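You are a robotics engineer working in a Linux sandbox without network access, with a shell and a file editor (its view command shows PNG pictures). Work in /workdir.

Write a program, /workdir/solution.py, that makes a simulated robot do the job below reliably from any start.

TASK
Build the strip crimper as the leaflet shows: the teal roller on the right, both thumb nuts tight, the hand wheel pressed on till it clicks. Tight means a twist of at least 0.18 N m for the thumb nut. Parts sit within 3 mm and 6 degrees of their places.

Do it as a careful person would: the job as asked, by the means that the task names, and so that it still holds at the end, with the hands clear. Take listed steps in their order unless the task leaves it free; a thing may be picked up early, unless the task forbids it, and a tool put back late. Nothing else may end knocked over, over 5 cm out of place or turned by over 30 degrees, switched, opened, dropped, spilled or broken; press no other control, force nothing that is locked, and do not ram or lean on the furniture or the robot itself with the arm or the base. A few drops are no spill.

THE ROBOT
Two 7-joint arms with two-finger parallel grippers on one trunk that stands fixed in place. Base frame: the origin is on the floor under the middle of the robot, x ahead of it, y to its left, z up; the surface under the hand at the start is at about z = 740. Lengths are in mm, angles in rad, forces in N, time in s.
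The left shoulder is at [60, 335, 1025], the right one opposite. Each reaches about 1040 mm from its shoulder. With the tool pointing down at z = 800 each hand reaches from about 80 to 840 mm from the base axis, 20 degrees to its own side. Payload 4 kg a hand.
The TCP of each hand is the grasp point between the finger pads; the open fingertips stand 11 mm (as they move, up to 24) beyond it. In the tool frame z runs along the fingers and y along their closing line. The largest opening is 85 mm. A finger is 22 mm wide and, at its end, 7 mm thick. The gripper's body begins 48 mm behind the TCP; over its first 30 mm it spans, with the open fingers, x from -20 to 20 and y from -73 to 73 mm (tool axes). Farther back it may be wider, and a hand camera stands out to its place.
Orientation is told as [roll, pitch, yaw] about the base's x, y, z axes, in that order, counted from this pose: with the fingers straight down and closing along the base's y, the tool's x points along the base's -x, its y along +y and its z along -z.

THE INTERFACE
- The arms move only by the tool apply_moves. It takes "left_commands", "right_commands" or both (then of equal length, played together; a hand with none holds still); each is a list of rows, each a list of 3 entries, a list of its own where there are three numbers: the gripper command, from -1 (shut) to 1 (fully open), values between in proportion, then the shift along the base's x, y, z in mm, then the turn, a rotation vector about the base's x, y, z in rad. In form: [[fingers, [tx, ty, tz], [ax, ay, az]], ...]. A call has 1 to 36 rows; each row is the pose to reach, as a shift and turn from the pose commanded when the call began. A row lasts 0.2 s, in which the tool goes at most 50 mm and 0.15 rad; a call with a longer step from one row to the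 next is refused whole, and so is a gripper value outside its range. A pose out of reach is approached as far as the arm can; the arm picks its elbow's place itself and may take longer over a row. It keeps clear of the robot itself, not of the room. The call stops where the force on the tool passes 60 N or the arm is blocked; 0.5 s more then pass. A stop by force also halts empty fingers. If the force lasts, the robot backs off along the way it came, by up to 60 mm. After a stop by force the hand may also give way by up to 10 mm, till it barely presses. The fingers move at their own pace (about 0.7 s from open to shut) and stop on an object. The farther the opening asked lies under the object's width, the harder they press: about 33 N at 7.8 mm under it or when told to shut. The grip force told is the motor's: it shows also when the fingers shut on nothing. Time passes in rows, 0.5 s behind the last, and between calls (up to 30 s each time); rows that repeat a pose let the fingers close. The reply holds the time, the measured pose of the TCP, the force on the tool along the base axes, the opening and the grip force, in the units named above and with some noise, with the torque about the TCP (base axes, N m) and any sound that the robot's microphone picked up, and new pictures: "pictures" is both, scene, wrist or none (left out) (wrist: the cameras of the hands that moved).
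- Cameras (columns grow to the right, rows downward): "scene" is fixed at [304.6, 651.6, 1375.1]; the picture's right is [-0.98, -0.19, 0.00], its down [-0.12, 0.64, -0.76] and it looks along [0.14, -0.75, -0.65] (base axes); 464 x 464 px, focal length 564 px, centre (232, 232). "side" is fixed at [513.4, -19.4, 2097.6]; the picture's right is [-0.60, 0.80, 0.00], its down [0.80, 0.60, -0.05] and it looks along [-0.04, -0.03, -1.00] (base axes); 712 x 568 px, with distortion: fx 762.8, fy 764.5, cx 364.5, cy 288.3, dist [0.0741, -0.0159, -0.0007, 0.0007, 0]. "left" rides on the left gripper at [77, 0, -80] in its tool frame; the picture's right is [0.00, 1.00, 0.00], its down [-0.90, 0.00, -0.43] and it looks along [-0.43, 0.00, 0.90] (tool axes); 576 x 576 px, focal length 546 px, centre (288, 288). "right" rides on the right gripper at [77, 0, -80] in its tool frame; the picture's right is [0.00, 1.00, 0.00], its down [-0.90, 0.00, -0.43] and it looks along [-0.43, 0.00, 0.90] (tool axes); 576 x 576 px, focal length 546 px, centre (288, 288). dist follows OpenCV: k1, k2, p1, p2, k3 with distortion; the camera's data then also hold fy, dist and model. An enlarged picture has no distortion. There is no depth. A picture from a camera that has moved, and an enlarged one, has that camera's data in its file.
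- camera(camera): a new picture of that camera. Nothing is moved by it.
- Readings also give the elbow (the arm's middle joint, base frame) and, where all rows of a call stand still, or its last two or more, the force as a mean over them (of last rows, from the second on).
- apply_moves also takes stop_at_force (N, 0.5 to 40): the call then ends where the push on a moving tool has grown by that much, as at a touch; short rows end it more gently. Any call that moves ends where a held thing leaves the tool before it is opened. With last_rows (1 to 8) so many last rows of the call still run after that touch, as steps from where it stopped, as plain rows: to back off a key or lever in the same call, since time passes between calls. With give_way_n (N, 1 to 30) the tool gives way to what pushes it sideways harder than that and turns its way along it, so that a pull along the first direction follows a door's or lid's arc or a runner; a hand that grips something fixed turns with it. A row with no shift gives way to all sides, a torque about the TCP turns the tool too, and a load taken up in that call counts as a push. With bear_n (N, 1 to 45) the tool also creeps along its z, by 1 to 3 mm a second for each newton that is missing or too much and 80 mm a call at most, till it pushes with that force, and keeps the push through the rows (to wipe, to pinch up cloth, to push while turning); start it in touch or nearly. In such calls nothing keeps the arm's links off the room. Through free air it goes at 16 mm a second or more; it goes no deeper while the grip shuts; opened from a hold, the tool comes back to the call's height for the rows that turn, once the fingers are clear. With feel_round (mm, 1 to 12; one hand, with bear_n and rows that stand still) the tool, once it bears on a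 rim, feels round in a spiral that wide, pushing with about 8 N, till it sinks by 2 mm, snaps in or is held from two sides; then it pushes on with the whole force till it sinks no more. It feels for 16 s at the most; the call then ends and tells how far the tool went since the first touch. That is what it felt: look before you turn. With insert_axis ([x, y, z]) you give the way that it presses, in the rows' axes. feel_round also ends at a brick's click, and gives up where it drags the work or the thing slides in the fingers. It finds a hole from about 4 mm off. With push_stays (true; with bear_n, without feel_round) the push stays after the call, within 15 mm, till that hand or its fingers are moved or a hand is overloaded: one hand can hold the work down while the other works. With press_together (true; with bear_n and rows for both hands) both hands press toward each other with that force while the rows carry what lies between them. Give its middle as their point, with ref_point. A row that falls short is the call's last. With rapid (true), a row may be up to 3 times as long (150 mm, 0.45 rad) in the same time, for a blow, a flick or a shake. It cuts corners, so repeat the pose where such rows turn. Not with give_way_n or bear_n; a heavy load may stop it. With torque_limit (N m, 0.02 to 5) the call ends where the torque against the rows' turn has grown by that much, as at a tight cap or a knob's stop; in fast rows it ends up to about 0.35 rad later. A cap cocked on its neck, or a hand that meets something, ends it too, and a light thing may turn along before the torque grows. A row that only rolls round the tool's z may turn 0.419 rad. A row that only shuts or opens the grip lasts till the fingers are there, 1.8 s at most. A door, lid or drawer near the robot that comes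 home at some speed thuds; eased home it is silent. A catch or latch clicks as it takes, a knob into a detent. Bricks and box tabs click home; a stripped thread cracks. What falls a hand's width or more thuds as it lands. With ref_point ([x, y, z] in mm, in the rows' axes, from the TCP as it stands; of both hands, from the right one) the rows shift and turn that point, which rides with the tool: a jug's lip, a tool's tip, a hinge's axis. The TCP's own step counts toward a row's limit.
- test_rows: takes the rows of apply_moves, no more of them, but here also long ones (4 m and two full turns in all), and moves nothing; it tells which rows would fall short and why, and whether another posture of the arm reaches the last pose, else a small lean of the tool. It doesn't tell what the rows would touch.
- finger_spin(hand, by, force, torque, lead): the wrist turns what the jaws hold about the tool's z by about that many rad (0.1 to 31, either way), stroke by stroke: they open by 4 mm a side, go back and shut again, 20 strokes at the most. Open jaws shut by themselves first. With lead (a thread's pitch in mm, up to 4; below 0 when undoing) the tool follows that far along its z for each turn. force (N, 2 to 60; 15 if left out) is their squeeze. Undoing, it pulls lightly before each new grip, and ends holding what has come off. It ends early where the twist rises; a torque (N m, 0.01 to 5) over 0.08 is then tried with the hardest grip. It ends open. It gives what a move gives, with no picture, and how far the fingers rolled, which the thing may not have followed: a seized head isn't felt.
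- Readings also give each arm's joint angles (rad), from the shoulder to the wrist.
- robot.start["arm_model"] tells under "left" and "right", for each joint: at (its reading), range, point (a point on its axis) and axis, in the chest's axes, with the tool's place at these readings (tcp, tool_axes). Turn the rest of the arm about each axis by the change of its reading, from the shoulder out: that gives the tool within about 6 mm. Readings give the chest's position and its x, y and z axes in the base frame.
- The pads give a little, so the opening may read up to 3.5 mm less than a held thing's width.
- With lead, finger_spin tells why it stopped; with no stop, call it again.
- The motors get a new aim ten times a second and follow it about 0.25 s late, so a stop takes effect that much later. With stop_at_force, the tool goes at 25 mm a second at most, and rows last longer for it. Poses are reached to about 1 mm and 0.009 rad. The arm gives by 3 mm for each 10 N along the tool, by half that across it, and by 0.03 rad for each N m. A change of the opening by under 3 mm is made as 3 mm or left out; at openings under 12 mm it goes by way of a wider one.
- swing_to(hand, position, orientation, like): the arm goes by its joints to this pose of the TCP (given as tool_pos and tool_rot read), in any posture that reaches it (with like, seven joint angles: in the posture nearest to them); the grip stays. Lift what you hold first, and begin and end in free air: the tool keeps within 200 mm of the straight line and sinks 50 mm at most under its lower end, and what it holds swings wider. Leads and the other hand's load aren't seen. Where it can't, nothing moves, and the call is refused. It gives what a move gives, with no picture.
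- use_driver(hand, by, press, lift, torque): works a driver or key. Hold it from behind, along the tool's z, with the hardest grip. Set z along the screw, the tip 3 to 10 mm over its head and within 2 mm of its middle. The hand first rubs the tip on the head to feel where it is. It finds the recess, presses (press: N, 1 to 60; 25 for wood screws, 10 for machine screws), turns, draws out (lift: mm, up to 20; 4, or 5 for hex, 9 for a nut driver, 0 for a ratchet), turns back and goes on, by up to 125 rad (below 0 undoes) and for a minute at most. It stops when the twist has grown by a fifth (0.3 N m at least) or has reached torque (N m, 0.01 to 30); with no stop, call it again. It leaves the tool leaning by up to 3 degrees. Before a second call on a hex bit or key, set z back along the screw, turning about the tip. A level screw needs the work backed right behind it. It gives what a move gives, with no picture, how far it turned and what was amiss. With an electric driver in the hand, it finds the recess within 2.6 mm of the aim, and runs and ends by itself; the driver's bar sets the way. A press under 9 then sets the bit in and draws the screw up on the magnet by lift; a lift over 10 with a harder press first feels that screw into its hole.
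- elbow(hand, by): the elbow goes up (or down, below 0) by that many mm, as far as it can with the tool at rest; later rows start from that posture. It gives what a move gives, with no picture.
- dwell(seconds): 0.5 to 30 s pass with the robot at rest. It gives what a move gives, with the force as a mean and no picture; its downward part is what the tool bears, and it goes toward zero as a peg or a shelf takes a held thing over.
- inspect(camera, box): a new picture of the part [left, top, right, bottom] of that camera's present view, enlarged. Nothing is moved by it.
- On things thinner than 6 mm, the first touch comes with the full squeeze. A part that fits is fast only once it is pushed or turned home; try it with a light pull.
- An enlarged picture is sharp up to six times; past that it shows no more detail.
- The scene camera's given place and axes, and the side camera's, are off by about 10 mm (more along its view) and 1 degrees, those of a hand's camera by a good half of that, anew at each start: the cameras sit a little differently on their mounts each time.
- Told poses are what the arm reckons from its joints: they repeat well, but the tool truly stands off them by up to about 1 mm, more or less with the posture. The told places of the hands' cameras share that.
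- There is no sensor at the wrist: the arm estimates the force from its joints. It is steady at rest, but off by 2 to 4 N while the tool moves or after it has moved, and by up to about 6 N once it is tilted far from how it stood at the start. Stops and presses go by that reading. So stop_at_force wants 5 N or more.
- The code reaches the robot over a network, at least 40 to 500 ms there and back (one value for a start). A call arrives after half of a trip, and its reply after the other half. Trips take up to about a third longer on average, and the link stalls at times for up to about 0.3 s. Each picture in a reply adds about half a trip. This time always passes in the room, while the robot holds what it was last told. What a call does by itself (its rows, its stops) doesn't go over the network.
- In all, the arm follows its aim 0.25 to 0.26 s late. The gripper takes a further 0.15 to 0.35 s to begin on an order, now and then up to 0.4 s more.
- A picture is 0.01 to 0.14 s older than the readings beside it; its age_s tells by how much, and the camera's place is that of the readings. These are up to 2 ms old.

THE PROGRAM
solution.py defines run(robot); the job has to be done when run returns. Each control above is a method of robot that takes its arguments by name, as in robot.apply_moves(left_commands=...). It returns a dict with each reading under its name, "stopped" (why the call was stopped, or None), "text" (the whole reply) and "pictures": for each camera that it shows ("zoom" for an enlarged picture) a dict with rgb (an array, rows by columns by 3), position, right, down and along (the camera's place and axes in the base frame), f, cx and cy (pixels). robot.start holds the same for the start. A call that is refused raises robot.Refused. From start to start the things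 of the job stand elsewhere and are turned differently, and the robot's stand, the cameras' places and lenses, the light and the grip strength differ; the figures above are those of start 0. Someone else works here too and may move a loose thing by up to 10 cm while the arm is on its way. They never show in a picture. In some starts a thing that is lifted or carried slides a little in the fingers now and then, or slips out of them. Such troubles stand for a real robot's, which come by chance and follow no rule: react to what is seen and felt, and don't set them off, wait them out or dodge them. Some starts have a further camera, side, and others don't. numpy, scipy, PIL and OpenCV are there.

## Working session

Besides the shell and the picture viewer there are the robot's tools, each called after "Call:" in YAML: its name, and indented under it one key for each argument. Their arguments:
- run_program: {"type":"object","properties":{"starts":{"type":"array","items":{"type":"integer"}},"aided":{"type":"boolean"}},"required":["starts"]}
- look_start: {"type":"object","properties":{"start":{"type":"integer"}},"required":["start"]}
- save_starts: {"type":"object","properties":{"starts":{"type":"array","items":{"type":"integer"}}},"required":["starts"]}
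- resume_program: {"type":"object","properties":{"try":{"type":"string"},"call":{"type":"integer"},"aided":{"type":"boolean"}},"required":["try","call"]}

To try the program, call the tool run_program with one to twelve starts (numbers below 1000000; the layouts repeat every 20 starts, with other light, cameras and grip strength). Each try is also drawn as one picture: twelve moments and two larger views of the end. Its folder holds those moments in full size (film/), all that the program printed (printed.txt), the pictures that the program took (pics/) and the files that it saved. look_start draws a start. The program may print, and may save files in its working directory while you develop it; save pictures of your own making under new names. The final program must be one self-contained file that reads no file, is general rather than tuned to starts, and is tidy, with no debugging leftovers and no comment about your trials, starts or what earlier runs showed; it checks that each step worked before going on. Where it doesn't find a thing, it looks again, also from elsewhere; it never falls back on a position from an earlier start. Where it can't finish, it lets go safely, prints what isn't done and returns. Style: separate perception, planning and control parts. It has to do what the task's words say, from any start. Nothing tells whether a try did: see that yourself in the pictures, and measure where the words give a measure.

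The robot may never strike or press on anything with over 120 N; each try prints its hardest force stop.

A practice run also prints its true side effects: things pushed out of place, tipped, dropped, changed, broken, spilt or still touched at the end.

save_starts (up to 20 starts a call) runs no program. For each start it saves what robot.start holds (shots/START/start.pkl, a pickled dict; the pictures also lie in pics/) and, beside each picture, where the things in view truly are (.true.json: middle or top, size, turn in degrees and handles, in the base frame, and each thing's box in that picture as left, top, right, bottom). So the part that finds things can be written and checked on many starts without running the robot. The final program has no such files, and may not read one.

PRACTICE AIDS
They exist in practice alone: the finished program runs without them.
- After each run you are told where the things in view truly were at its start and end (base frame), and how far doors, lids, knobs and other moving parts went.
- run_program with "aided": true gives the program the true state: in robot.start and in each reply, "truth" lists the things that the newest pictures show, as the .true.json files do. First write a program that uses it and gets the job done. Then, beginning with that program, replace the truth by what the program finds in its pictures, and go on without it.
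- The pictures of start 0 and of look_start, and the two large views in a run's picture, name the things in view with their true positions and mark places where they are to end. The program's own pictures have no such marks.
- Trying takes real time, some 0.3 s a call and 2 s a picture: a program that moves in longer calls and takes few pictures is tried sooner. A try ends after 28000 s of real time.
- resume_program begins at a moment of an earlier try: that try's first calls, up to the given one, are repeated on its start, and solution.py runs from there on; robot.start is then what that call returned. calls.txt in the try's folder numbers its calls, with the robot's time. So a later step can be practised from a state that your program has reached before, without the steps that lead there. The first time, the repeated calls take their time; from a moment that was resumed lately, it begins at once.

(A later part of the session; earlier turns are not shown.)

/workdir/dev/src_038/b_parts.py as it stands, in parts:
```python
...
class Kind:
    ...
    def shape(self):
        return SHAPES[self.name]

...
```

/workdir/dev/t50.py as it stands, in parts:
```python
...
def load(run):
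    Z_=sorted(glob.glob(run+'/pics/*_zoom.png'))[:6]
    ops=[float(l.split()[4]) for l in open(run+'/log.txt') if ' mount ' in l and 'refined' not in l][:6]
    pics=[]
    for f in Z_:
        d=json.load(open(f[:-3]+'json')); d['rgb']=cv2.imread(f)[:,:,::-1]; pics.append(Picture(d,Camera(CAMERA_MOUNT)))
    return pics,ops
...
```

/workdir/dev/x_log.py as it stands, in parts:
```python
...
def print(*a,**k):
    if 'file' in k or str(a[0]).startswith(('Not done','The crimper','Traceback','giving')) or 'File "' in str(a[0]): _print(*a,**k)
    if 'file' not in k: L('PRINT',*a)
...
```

View /workdir/runs/040_start5053/film.png

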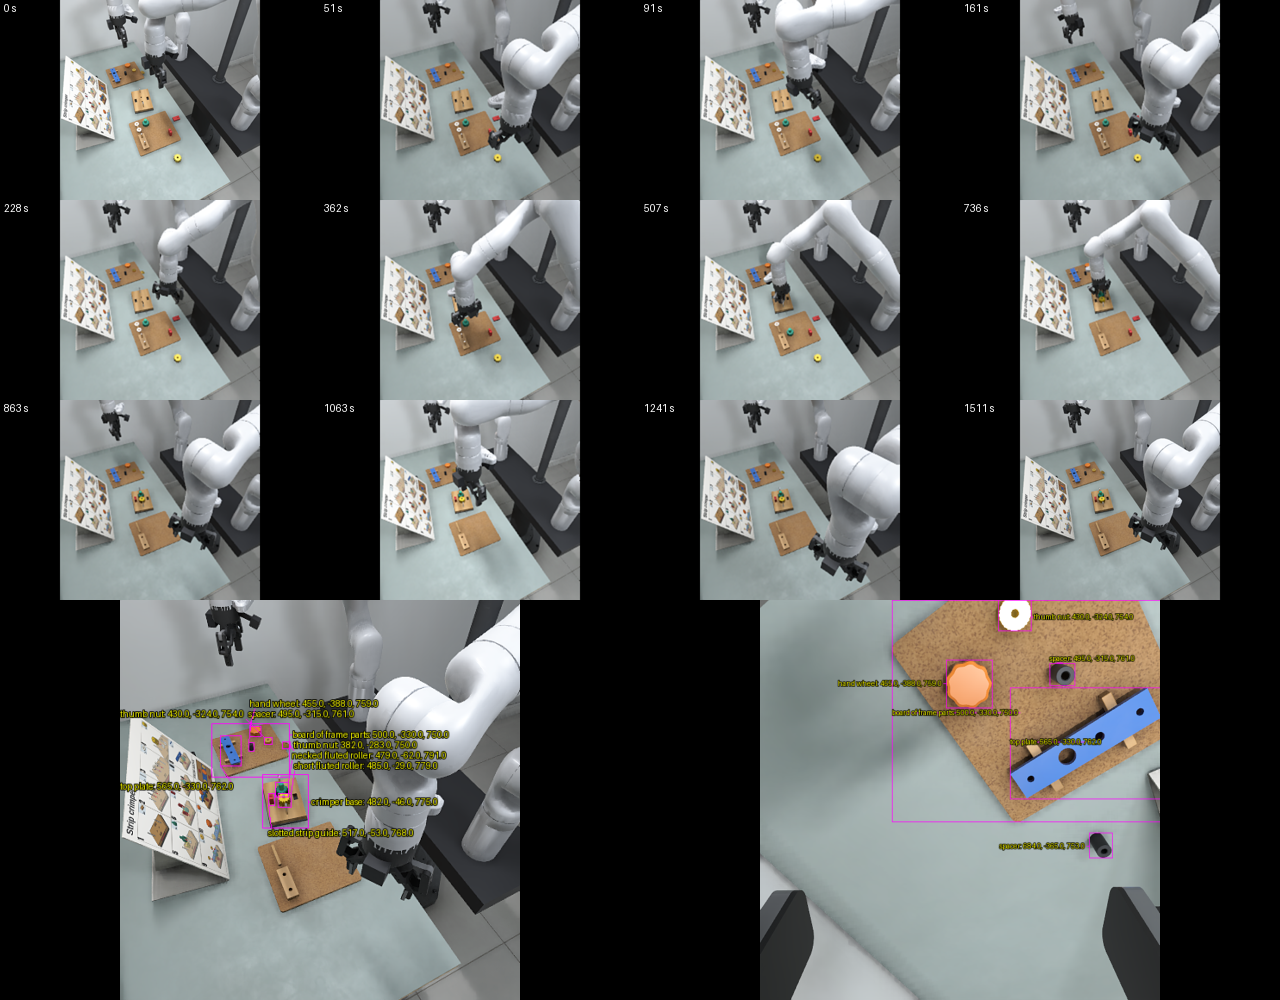

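```bash
cd /workdir/runs/040_start5053; awk '$2>770 && $2<870' calls.txt | awk '{printf "%s:%s:%s  ", $1,$2,$4} END{print ""}'; ls pics | grep png | tr '\n' ' '; echo; cat pics/$(ls pics | grep zoom.json | sed -n 60p); cat ../../dev/mont.py
```

```text
399:773.8:apply_moves  400:774.9:apply_moves  401:775.2:inspect  402:775.9:camera  403:778.3:apply_moves  404:783.5:apply_moves  405:785.1:apply_moves  406:787.3:apply_moves  407:789.3:apply_moves  408:789.6:inspect  409:794.2:apply_moves  410:796.2:apply_moves  411:798.2:apply_moves  412:799.7:apply_moves  413:801.7:apply_moves  414:803.6:apply_moves  415:805.8:apply_moves  416:807.3:apply_moves  417:809.5:apply_moves  418:809.8:inspect  419:814.3:apply_moves  420:814.5:inspect  421:818.5:apply_moves  422:820.8:apply_moves  423:821.9:apply_moves  424:823.7:apply_moves  425:827.1:apply_moves  426:827.4:inspect  427:829.2:apply_moves  428:830.5:apply_moves  429:832.1:elbow  430:833.5:apply_moves  431:834.8:elbow  432:836.2:apply_moves  433:837.5:elbow  434:838.9:apply_moves  435:839.2:inspect  436:844.7:apply_moves  437:850.1:apply_moves  438:851.9:apply_moves  439:853.9:apply_moves  440:856.5:apply_moves  441:858.1:apply_moves  442:859.8:apply_moves  443:861.4:apply_moves  444:862.9:apply_moves  445:864.5:apply_moves  446:867.9:apply_moves  447:868.1:inspect  
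000_left.png 000_right.png 000_scene.png 000_side.png 006_zoom.png 013_zoom.png 019_zoom.png 020_right.png 039_zoom.png 046_zoom.png 052_zoom.png 053_left.png 062_left.png 065_left.png 067_left.png 069_left.png 072_left.png 074_left.png 083_right.png 085_right.png 088_right.png 090_right.png 093_right.png 095_right.png 098_right.png 102_right.png 107_right.png 121_left.png 125_left.png 130_left.png 132_zoom.png 134_zoom.png 138_zoom.png 140_zoom.png 144_zoom.png 147_zoom.png 152_zoom.png 155_zoom.png 157_zoom.png 159_zoom.png 164_zoom.png 166_zoom.png 169_zoom.png 173_zoom.png 175_zoom.png 177_zoom.png 182_zoom.png 184_zoom.png 186_zoom.png 188_zoom.png 192_zoom.png 200_zoom.png 203_zoom.png 205_zoom.png 213_zoom.png 215_zoom.png 217_zoom.png 219_zoom.png 225_zoom.png 227_zoom.png 231_zoom.png 236_zoom.png 237_left.png 240_zoom.png 241_left.png 248_zoom.png 251_zoom.png 253_zoom.png 258_zoom.png 261_zoom.png 262_left.png 265_zoom.png 266_left.png 273_zoom.png 278_zoom.png 280_zoom.png 285_zoom.png 289_zoom.png 290_left.png 293_zoom.png 294_left.png 302_zoom.png 305_zoom.png 307_zoom.png 314_zoom.png 316_zoom.png 317_left.png 320_zoom.png 321_left.png 328_zoom.png 334_zoom.png 336_zoom.png 340_zoom.png 344_zoom.png 345_left.png 349_zoom.png 350_left.png 357_zoom.png 361_zoom.png 371_left.png 373_left.png 375_left.png 377_left.png 379_left.png 381_left.png 386_right.png 389_right.png 391_right.png 393_right.png 395_right.png 397_right.png 400_zoom.png 402_zoom.png 404_zoom.png 407_zoom.png 411_zoom.png 413_zoom.png 417_zoom.png 420_zoom.png 421_left.png 424_zoom.png 425_left.png 433_zoom.png 437_zoom.png 439_zoom.png 443_zoom.png 446_zoom.png 447_left.png 451_zoom.png 452_left.png 458_zoom.png 468_zoom.png 470_zoom.png 477_zoom.png 486_zoom.png 499_zoom.png 502_zoom.png 509_left.png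 511_left.png 513_left.png 515_left.png 517_left.png 519_left.png 524_right.png 526_right.png 529_right.png 531_right.png 533_right.png 535_right.png 538_zoom.png 541_zoom.png 548_left.png 550_left.png 552_left.png 554_left.png 556_left.png 558_left.png 563_right.png 565_right.png 567_right.png 569_right.png 571_right.png 573_right.png 576_zoom.png 579_zoom.png 587_left.png 589_left.png 591_left.png 593_left.png 596_left.png 598_left.png 603_right.png 605_right.png 607_right.png 609_right.png 611_right.png 613_right.png 616_zoom.png 619_zoom.png 626_left.png 628_left.png 630_left.png 633_left.png 635_left.png 637_left.png 642_right.png 644_right.png 647_right.png 649_right.png 651_right.png 653_right.png 656_zoom.png 659_zoom.png 666_left.png 669_left.png 671_left.png 673_left.png 675_left.png 677_left.png 682_right.png 684_right.png 686_right.png 688_right.png 690_right.png 692_right.png 695_zoom.png 698_zoom.png 705_left.png 707_left.png 710_left.png 712_left.png 714_left.png 716_left.png 720_right.png 722_right.png 724_right.png 726_right.png 728_right.png 730_right.png 733_zoom.png 736_zoom.png 743_left.png 745_left.png 747_left.png 749_left.png 751_left.png 754_left.png 758_right.png 760_right.png 762_right.png 764_right.png 766_right.png 768_right.png 771_zoom.png 774_zoom.png 781_left.png 783_left.png 785_left.png 787_left.png 789_left.png 791_left.png 796_right.png 799_right.png 801_right.png 803_right.png 805_right.png 807_right.png 810_zoom.png 813_zoom.png 820_left.png 822_left.png 824_left.png 826_left.png 828_left.png 830_left.png 835_right.png 837_right.png 839_right.png 841_right.png 843_right.png 845_right.png 849_zoom.png 852_zoom.png 860_left.png 862_left.png 864_left.png 866_left.png 868_left.png 870_left.png 875_right.png 877_right.png 879_right.png 881_right.png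 883_right.png 885_right.png 888_zoom.png 891_zoom.png 899_left.png 901_left.png 903_left.png 905_left.png 907_left.png 909_left.png 913_right.png 915_right.png 917_right.png 919_right.png 921_right.png 923_right.png 926_zoom.png 929_zoom.png 
{"position": [538.9, 360.3, 870.8], "right": [0.0641, -0.9979, -0.0066], "down": [-0.8992, -0.0605, 0.4332], "along": [-0.4328, -0.0218, -0.9012], "f": 1165.2, "cx": 243.2, "cy": 153.6, "age_s": 0.043}import cv2,numpy as np,glob,sys,os
def mont(fs,out='/workdir/dev/m.png',cols=3,size=480,flip=False):
    ims=[]
    for f in fs:
        im=cv2.imread(f) if isinstance(f,str) else f
        if flip: im=im[::-1,::-1]
        k=size/im.shape[0]; im=cv2.resize(im,None,fx=k,fy=k,interpolation=cv2.INTER_AREA if k<1 else cv2.INTER_CUBIC).copy()
        if isinstance(f,str): cv2.putText(im,f.replace('/workdir/','').replace('runs/','')[:-4],(4,14),0,.45,(0,255,255),1)
        ims.append(im)
    rows=[[]]
    for im in ims:
        if rows[-1] and sum(i.shape[1] for i in rows[-1])+im.shape[1]>cols*size+9: rows.append([])
        rows[-1].append(im)
    rows=[np.hstack(r) for r in rows]; W=max(r.shape[1] for r in rows)
    cv2.imwrite(out,np.vstack([np.pad(r,((0,0),(0,W-r.shape[1]),(0,0))) for r in rows]))
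if __name__=='__main__':
    mont(sys.argv[3:],cols=int(sys.argv[1]),size=int(sys.argv[2]))
```

```bash
cd /workdir/runs/040_start5053; python ../../dev/mont.py 4 320 pics/458_zoom.png pics/468_zoom.png pics/470_zoom.png pics/477_zoom.png pics/486_zoom.png pics/499_zoom.png pics/502_zoom.png pics/517_left.png; for n in 458 468 470 477 486 499 502; do python - <<E
import json,numpy as np
j=json.load(open('pics/${n}_zoom.json'));p=np.array(j['position']);a=np.array(j['along']);r=np.array(j['right']);d=np.array(j['down'])
import cv2;h,w=cv2.imread('pics/${n}_zoom.png').shape[:2]
ray=a+r*(w/2-j['cx'])/j['f']+d*(h/2-j['cy'])/j['f']
print($n,p,(p+ray*(745-p[2])/ray[2]).round(),a)
E
done
```

```text
458 [599.5 -69.  951.9] [506. -58. 745.] [-0.4608  0.0891 -0.883 ]
468 [223.6 162.8 887.1] [359. 153. 745.] [ 0.8699 -0.0558 -0.49  ]
470 [225.5 163.3 808.6] [368. 152. 745.] [ 0.8696 -0.0634 -0.4897]
477 [242.2 162.7 876.7] [643. 130. 745.] [ 0.8674 -0.0676 -0.493 ]
486 [320.2 117.3 963.5] [249. 121. 745.] [-0.4895  0.0289 -0.8715]
499 [ 270.8   42.5 1001.5] [276. 129. 745.] [ 0.3086  0.3052 -0.9009]
502 [382.2   6.5 963. ] [268. 125. 745.] [-0.1647  0.4031 -0.9002]
```

View /workdir/dev/m.png

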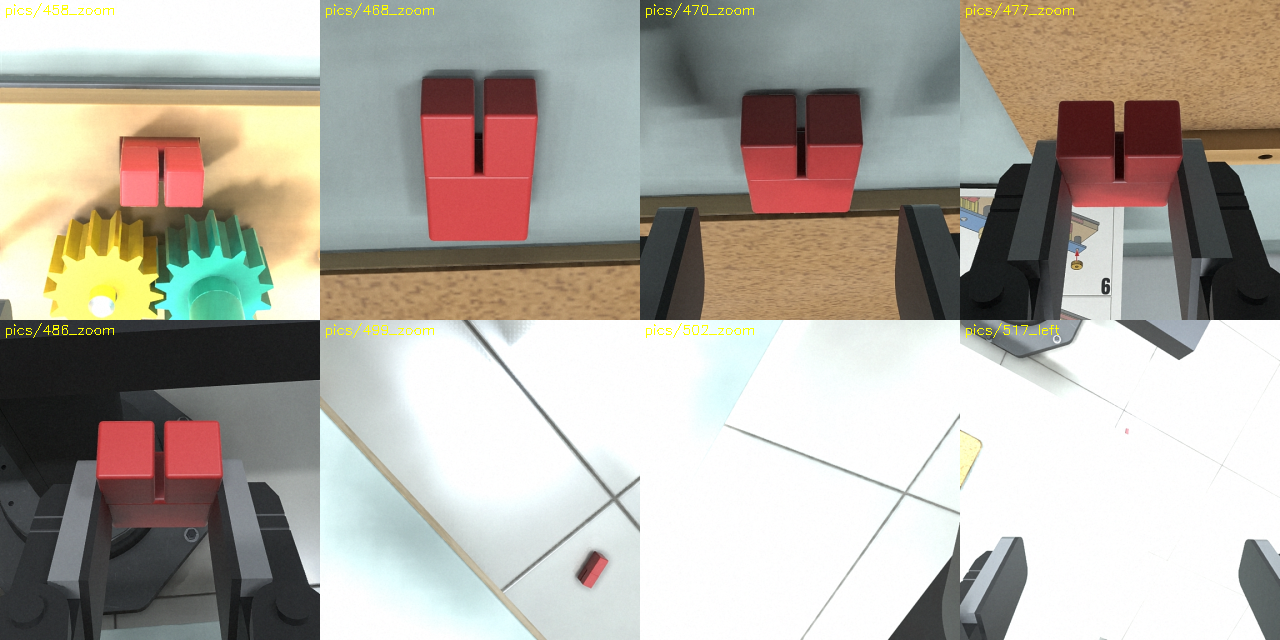

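```bash
cd /workdir; cat src/h_hand.py; cat dev/x_log.py; cat dev/t56.py; cat dev/lib.py
```

```text
# =============================================================================
# Control: one hand
# =============================================================================

class Setback(Exception):
    """A step did not work out and has to be tried again."""


class Lost(Setback):
    """Something is not where it was thought to be, so the table has to be looked over."""


class OutOfReach(Setback):
    """The arm did not get to a pose."""


@contextmanager
def shunning(arm, tool):
    """After a setback, later plans prefer tool poses other than this one."""
    try:
        yield
    except Setback as setback:
        arm.failed_poses.append((tool, 30 if isinstance(setback, OutOfReach) else 6))
        raise


class Hand:
    """One arm with its gripper and camera. Its poses are in the frame of its own pictures."""

    def __init__(self, robot, side):
        self.robot, self.side = robot, side
        self.arm = Arm(robot.start['arm_model'][side], np.array(robot.start['chest position']))
        self.offsets = [np.zeros(6)]
        self.fingers, self.held, self.width = 1.0, None, None
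        self.clicked = self.fell_short = False
        self.read(robot.start)
        self.aim = self.pose
        self.camera = Camera(inverse(self.reading) @ told_pose(robot.start['pictures'][side]))

    def read(self, reply):
        self.reply = reply
        axes = Rotation.from_euler('xyz', reply[f'{self.side}_tool_rot']).as_matrix() @ DOWN
        self.reading = frame(reply[f'{self.side}_tool_pos'], axes)
        offset = np.mean(self.offsets[-8:], 0)
        self.pose = shifted(turned(self.reading, offset[3:]), offset[:3])
        self.opening = reply[f'{self.side}_opening']
        self.elbow = np.array(reply[f'{self.side}_elbow'])
        self.joints = reply[f'{self.side}_joint angles']
        self.stopped = reply['stopped']
        self.clicked |= any(line.startswith('heard') and ('snap' in line or 'click' in line)
                            for line in reply['text'].splitlines())

    def call(self, control, **arguments):
        try:
            return getattr(self.robot, control)(**arguments)
        except self.robot.Refused as refusal:
            raise Setback(f'the robot refused a call: {refusal}') from refusal

    @property
    def points(self):
        """Points, in the tool frame, on the hand and on what it holds."""
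        opening = 5 * np.ceil(self.opening / 5)
        load = [carry(self.held.pose, self.held.kind.shape.points[::5])] if self.held else []
        return np.vstack([*gripper_points(opening, opening - 5), *load])

    @property
    def roll(self):
        return self.arm.roll_sense * self.joints[6]

    @property
    def tangled(self):
        """Whether the shoulder or the wrist has flipped over, so that joints run into their limits."""
        return self.fell_short or abs(self.joints[0]) > 2.0 or self.joints[1] < -0.15 or self.joints[5] < 0

    @property
    def safe_height(self):
        return CARRY_HEIGHT if self.held else FREE_HEIGHT

    def load_screens(self):
        return [carry(self.pose, self.held.triangles)] if self.held else []

    def play(self, poses, rest=0, **options):
        """Runs through at most 36 poses in one call; true if nothing stopped it."""
        start, poses = self.aim, [*poses, *[poses[-1]] * rest]
        rows = [[self.fingers, (pose[:3, 3] - start[:3, 3]).tolist(),
                 turn_vector(pose[:3, :3] @ start[:3, :3].T).tolist()] for pose in poses]
        self.read(self.call('apply_moves', **{f'{self.side}_commands': rows}, **options))
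        self.aim = poses[-1]
        if 'on the row' in self.reply['text']:
            way = unit(poses[-1][:3, 3] - start[:3, 3])
            self.aim = shifted(poses[-1], way * (way @ (self.pose - poses[-1])[:3, 3]))
        elif self.stopped or 'measured one' in self.reply['text']:
            self.aim = self.pose
        return not self.stopped

    def follow(self, poses, rest=2):
        """Follows a way through free air, piece by piece, keeping the elbow up."""
        poses, goal = list(poses), poses[-1]
        while poses:
            count = 1
            while count < min(len(poses), 30) and self.drift_to(poses[count]) < 1:
                count += 1
            piece, poses = poses[:count], poses[count:]
            self.play_freely(piece, 0 if poses else rest)
            if not -0.6 < self.arm.swivel(self.pose, self.elbow) < 0.35:
                self.raise_elbow()
        if self.off_aim(1.8, 0.025):
            self.aim = self.pose
            self.play_freely(straight(self.aim, goal, 10), 2)

    def play_freely(self, poses, rest):
        if not self.play(poses, rest):
            raise Setback(f'the {self.side} arm was stopped: {self.stopped}')
        self.check_arrival(18, 0.3)

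    def check_arrival(self, distance, angle):
        if self.off_aim(distance, angle):
            self.aim, self.fell_short = self.pose, True
            raise OutOfReach(f'the {self.side} arm fell short')

    def off_aim(self, distance, angle):
        return (np.linalg.norm(deviation(self.aim, self.pose), axis=1) > (distance, angle)).any()

    def drift_to(self, pose):
        """A measure of how far the elbow may swing on the way to that pose; 1 is enough for one call."""
        swing = turn_vector(pose[:3, :3] @ self.aim[:3, :3].T)
        return abs(swing[2]) / 1.1 + np.hypot(*swing[:2]) / 0.4 + np.linalg.norm((pose - self.aim)[:2, 3]) / 600

    def raise_elbow(self):
        aim = self.aim
        self.read(self.call('elbow', hand=self.side, by=200))
        if self.stopped or 'measured one' in self.reply['text']:
            self.aim = self.pose
            self.play(straight(self.aim, aim, 10), 1)

    def untangle(self):
        """Rises high and swings the arm, joint by joint, back into a plain posture."""
        self.play(straight(self.aim, lifted(self.aim, self.points, SWING_HEIGHT), 20), 1)
        for joints in unwinding(self.joints):
            goal = self.arm.tool_pose(joints)
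            with suppress(Setback):
                self.read(self.call('swing_to', hand=self.side, position=goal[:3, 3].tolist(), like=joints.tolist(),
                                    orientation=Rotation.from_matrix(goal[:3, :3] @ DOWN).as_euler('xyz').tolist()))
        self.aim, self.fell_short = self.pose, False

    def allowing_for_lag(self, goal):
        """The aim that brings the tool to the goal if it stays as far off its aim as it is now."""
        shift, swing = deviation(self.aim, self.pose)
        return shifted(turned(goal, swing), np.clip(shift, -2, 2))

    def feel(self, goal, pace=1.0, force=6):
        """Goes straight toward the goal; true if it got there without a touch."""
        poses = straight(self.aim, goal, pace)
        for piece in np.array_split(poses, len(poses) // 34 + 1):
            if not self.play(piece, 1, stop_at_force=force):
                return False
            if 'out of reach' in self.reply['text']:
                self.check_arrival(3, 0.05)
        return True

    def feel_round(self):
        """Bears down lightly and feels round in a small spiral until the held part sinks."""
        self.play([self.aim], 2, bear_n=10, feel_round=2.5, insert_axis=[0, 0, -1])
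        self.aim = self.pose

    def spin(self, by, torque):
        """Turns a nut by strokes, following its thread; gives the turns made and whether the torque was reached."""
        self.read(self.call('finger_spin', hand=self.side, by=by, force=15, torque=torque, lead=float(np.sign(by))))
        self.aim, self.fingers = self.pose, float(np.interp(self.opening, OPENINGS, FINGER_COMMANDS))
        return self.reply['fingers rolled'] / (2 * np.pi), 'torque asked for' in (self.stopped or '')

    def set_opening(self, width):
        self.fingers = float(np.interp(width, OPENINGS, FINGER_COMMANDS))
        self.play([self.aim], 2)

    def take(self, part, width):
        """Shuts the fingers on a part, given in the tool frame; true if they stop at its width."""
        self.set_opening(0)
        self.held, self.width = part, width
        return self.holds()

    def holds(self):
        if self.held and not -4.5 < self.opening - self.width < 2.5:
            self.held = None
        return self.held is not None

    def let_go(self):
        self.set_opening(self.width + 7)
        self.held = None

    def look(self, point=None, size=None):
        """A picture of the whole view, or of `size` mm round a point."""
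        if point is None:
            reply = self.call('camera', camera=self.side)
            data = reply['pictures'][self.side]
        else:
            lens = self.robot.start['pictures'][self.side]
            width = len(lens['rgb'])
            local = carry(inverse(self.pose @ self.camera.mount), point)
            half = np.clip(lens['f'] * size / local[2], width / 6, width) / 2
            middle = np.clip((lens['cx'], lens['cy']) + lens['f'] * local[:2] / local[2], half, width - half)
            reply = self.call('inspect', camera=self.side, box=np.r_[middle - half, middle + half].round().tolist())
            data = reply['pictures']['zoom']
        picture = Picture(data, self.camera)
        self.offsets.append(np.r_[(picture.tool - self.reading)[:3, 3],
                                  turn_vector(picture.tool[:3, :3] @ self.reading[:3, :3].T)])
        self.pose = picture.tool
        picture.screens.append(carry(self.pose, finger_screen(self.opening)))
        return picture
import pickle as _pk, time as _time, traceback as _tb, os as _os
np.set_printoptions(precision=2,suppress=True,linewidth=220)
_LOG=open('log.txt','w'); _S=dict(calls=0,n=0,t=0,truth=[],job=None)
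def L(*a):
    print('[%d %.0fs]'%(_S['calls'],_S['t']),*a,file=_LOG,flush=True)
class Spy:
    def __init__(s,robot): s.robot=robot; s.start=robot.start; s.Refused=robot.Refused
    def __getattr__(s,n):
        def f(**k):
            r=getattr(s.robot,n)(**k); _S['calls']+=1; _S['t']=r.get('t',_S['t']); _S['truth']=r.get('truth') or _S['truth']
            extra=[l for l in r['text'].split('\n') if not l.startswith(('t:','left_','right_','chest','left joints','right joints','picture','stopped','stops so','truth'))and l.strip() and '.png' not in l]
            opts={a:b for a,b in k.items() if not a.endswith('commands')}
            if n not in('camera','inspect') and (r.get('stopped') or extra or n=='finger_spin' or 'bear_n' in k):
                h=k.get('hand') or ('left' if 'left_commands' in k else 'right')
                L('   ',n,opts,'|',(r.get('stopped')or'')[:(70 if 'as much as was asked' in (r.get('stopped')or'') else 400)],'|',extra,'F',r.get(h+'_wrist_force'),'T',r.get(h+'_torque'),'P',r.get(h+'_tool_pos'),'w',r.get(h+'_opening'))
            return r
        return f
def _draw(pic,shape,pose,screens=()):
    im=pic.rgb[:,:,::-1].copy()
    idx=shape.visible_edges(pose,pic.eye,[*pic.screens,*screens])
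    for u in pic.project(carry(pose,shape.points[idx])):
        if abs(u).max()<1e4: cv2.circle(im,tuple(int(round(v*16)) for v in u),14,(255,0,255),-1,cv2.LINE_AA,4)
    return im
def _save(tag,pics,shape,pose,screens,data):
    _S['n']+=1; name='d%03d_%s'%(_S['n'],tag.replace(' ','-'))
    cv2.imwrite(name+'.jpg',np.hstack([_draw(p,shape,pose,screens) for p in pics]),[cv2.IMWRITE_JPEG_QUALITY,88])
    _pk.dump(dict(pics=[dict(jpg=cv2.imencode('.jpg',p.rgb,[cv2.IMWRITE_JPEG_QUALITY,96])[1],tool=p.tool,f=p.focal,c=p.centre+.5,mount=p.camera.mount,screens=[s.astype(np.float32) for s in p.screens],tint=p.camera.tint) for p in pics],pose=pose,screens=[s.astype(np.float32) for s in screens],**data),open(name+'.pkl','wb'))
    return name[:4]
def _wrap(name,after):
    f=globals()[name]
    def g(*a,**k):
        t=_time.process_time(); r=f(*a,**k); after(r,_time.process_time()-t,*a,**k); return r
    globals()[name]=g
def _tilt(p): return round(np.degrees(angle_between(p[:3,2],Z)),1)
_NAMES={'axle pin':'pin','thick washer':'washer','short fluted roller':"yellow roller",'necked fluted roller':"teal roller",'slotted strip guide':'guide','spacer':'spacer','top plate':'plate','thumb nut':'nut','hand wheel':'wheel','crimper base':'base'}
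def _err(name,pose):
    T=[t for t in _S['truth'] if _NAMES.get(t['name'])==name]
    if not T: return ''
    t=min(T,key=lambda t:np.linalg.norm(pose[:3,3]-t['centre']))
    return 'ERR %s truetilt %s'%((pose[:3,3]-t['centre']).round(1),t.get('tilt'))
_D=[1,1,1,57,57,57]
def _dev(a,b): return (deviation(a,b).ravel()*_D).round(1)
_wrap('measure_part',lambda r,t,pics,kind,spot,screens,rel:L(_save('part_'+kind.name,pics,kind.shape,r[1],screens,dict(kind=kind.name,start=spot)),'part',kind.name,'%.2f'%r[0],r[1][:3,3].round(1),'tilt',_tilt(r[1]),_err(kind.name,r[1])))
_wrap('confirm_part',lambda r,t,pics,kind,pose,screens,rel:L(_save('confirm_'+kind.name,pics,kind.shape,r[1],screens,dict(kind=kind.name,start=pose)),'confirm',kind.name,'%.2f'%r[0],_dev(r[1],pose),_err(kind.name,r[1])))
_wrap('measure_held',lambda r,t,pic,kind,exp:L(_save('held_'+kind.name,[pic],kind.shape,pic.tool@r[1],(),dict(kind=kind.name,start=exp)),'held',kind.name,'%.2f'%r[0],r[1][:3,3].round(1),'d',_dev(r[1],exp),_err(kind.name,pic.tool@r[1]),'SLID' if (np.linalg.norm(deviation(r[1],exp),axis=1)>(1.5,.03)).any() else ''))
_wrap('measure_base',lambda r,t,pics,pose,screens,**k:L(_save('base',pics,SHAPES['base'],r[1],screens,dict(start=pose)),'base','%.2f'%r[0],r[1][:3,3].round(1),'d',_dev(r[1],pose)))
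_wrap('measure_built',lambda r,t,pics,kind,home,screens,rises:L(_save('built_'+kind.name,pics,kind.shape,r[1],screens,dict(kind=kind.name,start=home)),'built',kind.name,'%.2f'%r[0],'d',_dev(r[1],home),_err(kind.name,r[1])))
_wrap('measure_mount',lambda r,t,p,o:L('mount %.2f'%r[1],o,_dev(r[0],CAMERA_MOUNT)))
_wrap('sightings',lambda r,t,p,k,kn,rel:L('sightings',k.name,[(round(float(m),2),*s[:2].round().astype(int).tolist()) for m,s in sorted(r,key=lambda e:-e[0])[:6]]))
_wrap('refine_mount',lambda r,t,p,*a:L('refined',r,'mount',_dev(p[0].camera.mount,CAMERA_MOUNT),'told',_dev(p[0].camera.told_mount,CAMERA_MOUNT)))
_wrap('settle_flat',lambda r,t,p,*a:len(p)==1 and L('  flat %.2f'%r[0],r[1][:2,3].round(2)))
def _method(cls,name,before=None,after=None):
    f=getattr(cls,name)
    def g(*a,**k):
        if before: before(*a,**k)
        r=f(*a,**k)
        if after: after(r,*a,**k)
        return r
    setattr(cls,name,g)
def _world(w): return dict(fixtures=dict(w.fixtures),loose=[(p.name,p.pose) for p in w.loose],built={k:(p.name,p.pose) for k,p in w.built.items()},bare=w.bare_table)
def _state(job,seat):
    import resource; L('=====',seat.label,'rss',resource.getrusage(resource.RUSAGE_SELF).ru_maxrss//1024); _S['job']=job; rig=job.rig
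    _pk.dump(dict(**_world(job.world),start={k:v for k,v in rig.hands[0].robot.start.items() if k in('arm_model','pictures')},to_do=len(job.to_do),stale=job.stale,surveys=job.scout.surveys,
      working=rig.working.side,hands=[dict(cam=dict(h.camera.__dict__),offsets=h.offsets,fingers=h.fingers,aim=h.aim,width=h.width,held=h.held and (h.held.name,h.held.pose),reply={k:v for k,v in h.reply.items() if k not in('pictures','truth')}) for h in rig.hands]),open('state_%d.pkl'%_S['calls'],'wb'))
def _survey(sc,pics):
    _S['n']+=1; L('SURVEY s%03d'%_S['n'])
    _pk.dump(dict(**_world(sc.world),screens=[],pics=[dict(jpg=cv2.imencode('.jpg',p.rgb,[cv2.IMWRITE_JPEG_QUALITY,97])[1],tool=p.tool,f=p.focal,c=p.centre+.5,mount=p.camera.mount,screens=[s.astype(np.float32) for s in p.screens],tint=p.camera.tint) for p in pics]),open('s%03d.pkl'%_S['n'],'wb'))
_method(Scout,'map_table',_survey,lambda r,sc,p:L('fixtures',[(n,v[:2,3].round().tolist(),round(np.degrees(heading(v[:,0])))) for n,v in sc.world.fixtures.items()]))
_method(Job,'do_step',_state)
_method(Handler,'pick',lambda j,h,p,g:L('pick',h.side,p.name,p.place.round(),'cost %.1f open %.0f'%(g.cost,g.opening),'yaw,tilt',(lambda y,t:(round(y,2),t.round(2)))(*yaw_and_tilt((p.pose@g.pose)[:3,:3]))))
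_method(Handler,'set_down',lambda j,h:L('SET_DOWN'))
_method(Handler,'target_for',after=lambda r,j,h,t:L('target',None if r is None else (r[:3,3].round(),_tilt(r))))
_method(Hand,'take',after=lambda r,h,p,w:L('take',r,h.opening,w))
def _mount(j,h,seat,spin): _S['m']=(j,seat,spin)
_method(Job,'mount',_mount)
def _where(h):
    if _S.get('m') and h.held and h.held.kind is _S['m'][1].kind:
        j,seat,spin=_S['m']; d=_dev(h.pose@h.held.pose,j.world.home(seat,spin))
        return d if np.hypot(*d[:2])<10 else None
_method(Hand,'feel',after=lambda r,h,*a,**k:_where(h) is not None and L('feel',r,'off home',_where(h)))
_print=print
def print(*a,**k):
    if 'file' in k or str(a[0]).startswith(('Not done','The crimper','Traceback','giving')) or 'File "' in str(a[0]): _print(*a,**k)
    if 'file' not in k: L('PRINT',*a)
_run=run
def run(robot):
    try:
        if not globals().get('RESUME'): return _run(Spy(robot))
        st=_pk.load(open(RESUME,'rb')); spy=Spy(robot); _S['calls']=int(RESUME.split('_')[-1][:-4])
        spy.start={**st['hands'][0]['reply'],**st['hands'][1]['reply'],**st['start']}
        job=Job(spy); w=job.world; w.fixtures=st['fixtures']; w.loose=[Thing(*p) for p in st['loose']]; w.built={k:Thing(*p) for k,p in st['built'].items()}; w.bare_table=st['bare']
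        job.to_do=list(STEPS[-st.get('to_do',14-len(w.built)):]); job.stale=st.get('stale',False); job.scout.surveys=st.get('surveys',1); job.scout.unaligned=[]; _S['job']=job
        for h,d in zip(job.rig.hands,st['hands']):
            h.__dict__.update(d); h.camera.__dict__.update(d['cam'] if 'cam' in d else dict(told_mount=CAMERA_MOUNT,mount=CAMERA_MOUNT@d['mount_error'],tint=d['tint'])); h.held=d['held'] and Thing(*d['held']); h.read(d['reply'])
            if h.side==st['working']: job.rig.working=h
        resumed(job)
    except Exception:
        print(_tb.format_exc()[-900:])
def resumed(job):
    try: job.build()
    except Setback as s: print(s.args[0])
    job.finish(); print('Not done %d'%len(job.to_do))
from lib import *
import types
for f in sys.argv[1:]:
    d=dbg(f); w=World(); sc=Scout(types.SimpleNamespace(hands=[]),w)
    try: sc.map_table(d['pics'])
    except Setback as s: print(f,s); continue
    print(f[-20:],[(n,v[:2,3].round().tolist(),round(np.degrees(heading(v[:,0])))) for n,v in w.fixtures.items()])
    for n in ('washer','pin'):
        r=sightings(d['pics'],KINDS[n],[],w.relief()); print('  ',n,[(round(float(m),2),*s[:2].round().astype(int).tolist()) for m,s in sorted(r,key=lambda e:-e[0])[:6]])
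import os; os.environ['OMP_NUM_THREADS']=os.environ['OPENBLAS_NUM_THREADS']='1'
import glob,pickle,sys,os,json
_g=globals()
for _f in sorted(glob.glob('/workdir/src/*.py')):
    exec(compile(open(_f).read(),_f,'exec'),_g)
sys.path.insert(0,'/workdir/dev')
from mont import mont
np.set_printoptions(precision=3,suppress=True,linewidth=200)
def draw(pic,items,k=1,screens=()):
    im=cv2.resize(pic.rgb[:,:,::-1].copy(),None,fx=k,fy=k,interpolation=cv2.INTER_CUBIC)
    for shape,pose in items:
        idx=shape.visible_edges(pose,pic.eye,[*pic.screens,*screens])
        for u in (pic.project(carry(pose,shape.points[idx]))+.5)*k-.5:
            if abs(u).max()<1e4: cv2.circle(im,tuple(int(round(v*16)) for v in u),12,(255,0,255),-1,cv2.LINE_AA,4)
    return im
def unlog(l):
    if 'tool' not in l: l=dict(l,tool=l['told']@inverse(CAMERA_MOUNT),mount=CAMERA_MOUNT@l['fix'])
    c=Camera(l['mount']); c.tint=l.get('tint'); t=l['tool']@l['mount']
    p=Picture(dict(rgb=cv2.imdecode(l['jpg'],1),position=t[:3,3],right=t[:3,0],down=t[:3,1],along=t[:3,2],f=l['f'],cx=l['c'][0],cy=l['c'][1]),c)
    p.screens=[s.astype(float) for s in l['screens']]; return p
NAMES={'axle pin':'pin','thick washer':'washer','short fluted roller':"yellow roller",'necked fluted roller':"teal roller",'slotted strip guide':'guide','spacer':'spacer','top plate':'plate','thumb nut':'nut','hand wheel':'wheel','crimper base':'base'}
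def dbg(f):
    d=pickle.load(open(f,'rb'))
    d['pics']=[unlog(l) for l in d['pics']]; d['screens']=[s.astype(float) for s in d['screens']]; d['file']=f
    return d
def world(st):
    w=World(); w.fixtures=st['fixtures']; w.loose=[Thing(*p) for p in st['loose']]; w.built={k:Thing(*p) for k,p in st['built'].items()}; w.bare_table=st['bare']; return w
def state(f):
    st=pickle.load(open(f,'rb')); w=World(); w.fixtures=st['fixtures']; w.loose=[Thing(*p) for p in st['loose']]; w.built={k:Thing(*p) for k,p in st['built'].items()}; w.bare_table=st['bare']
    arms=[Arm(st['start']['arm_model'][s],np.array([0,0,1025])) for s in('left','right')] if 'start' in st else None
    return st,w,arms
```

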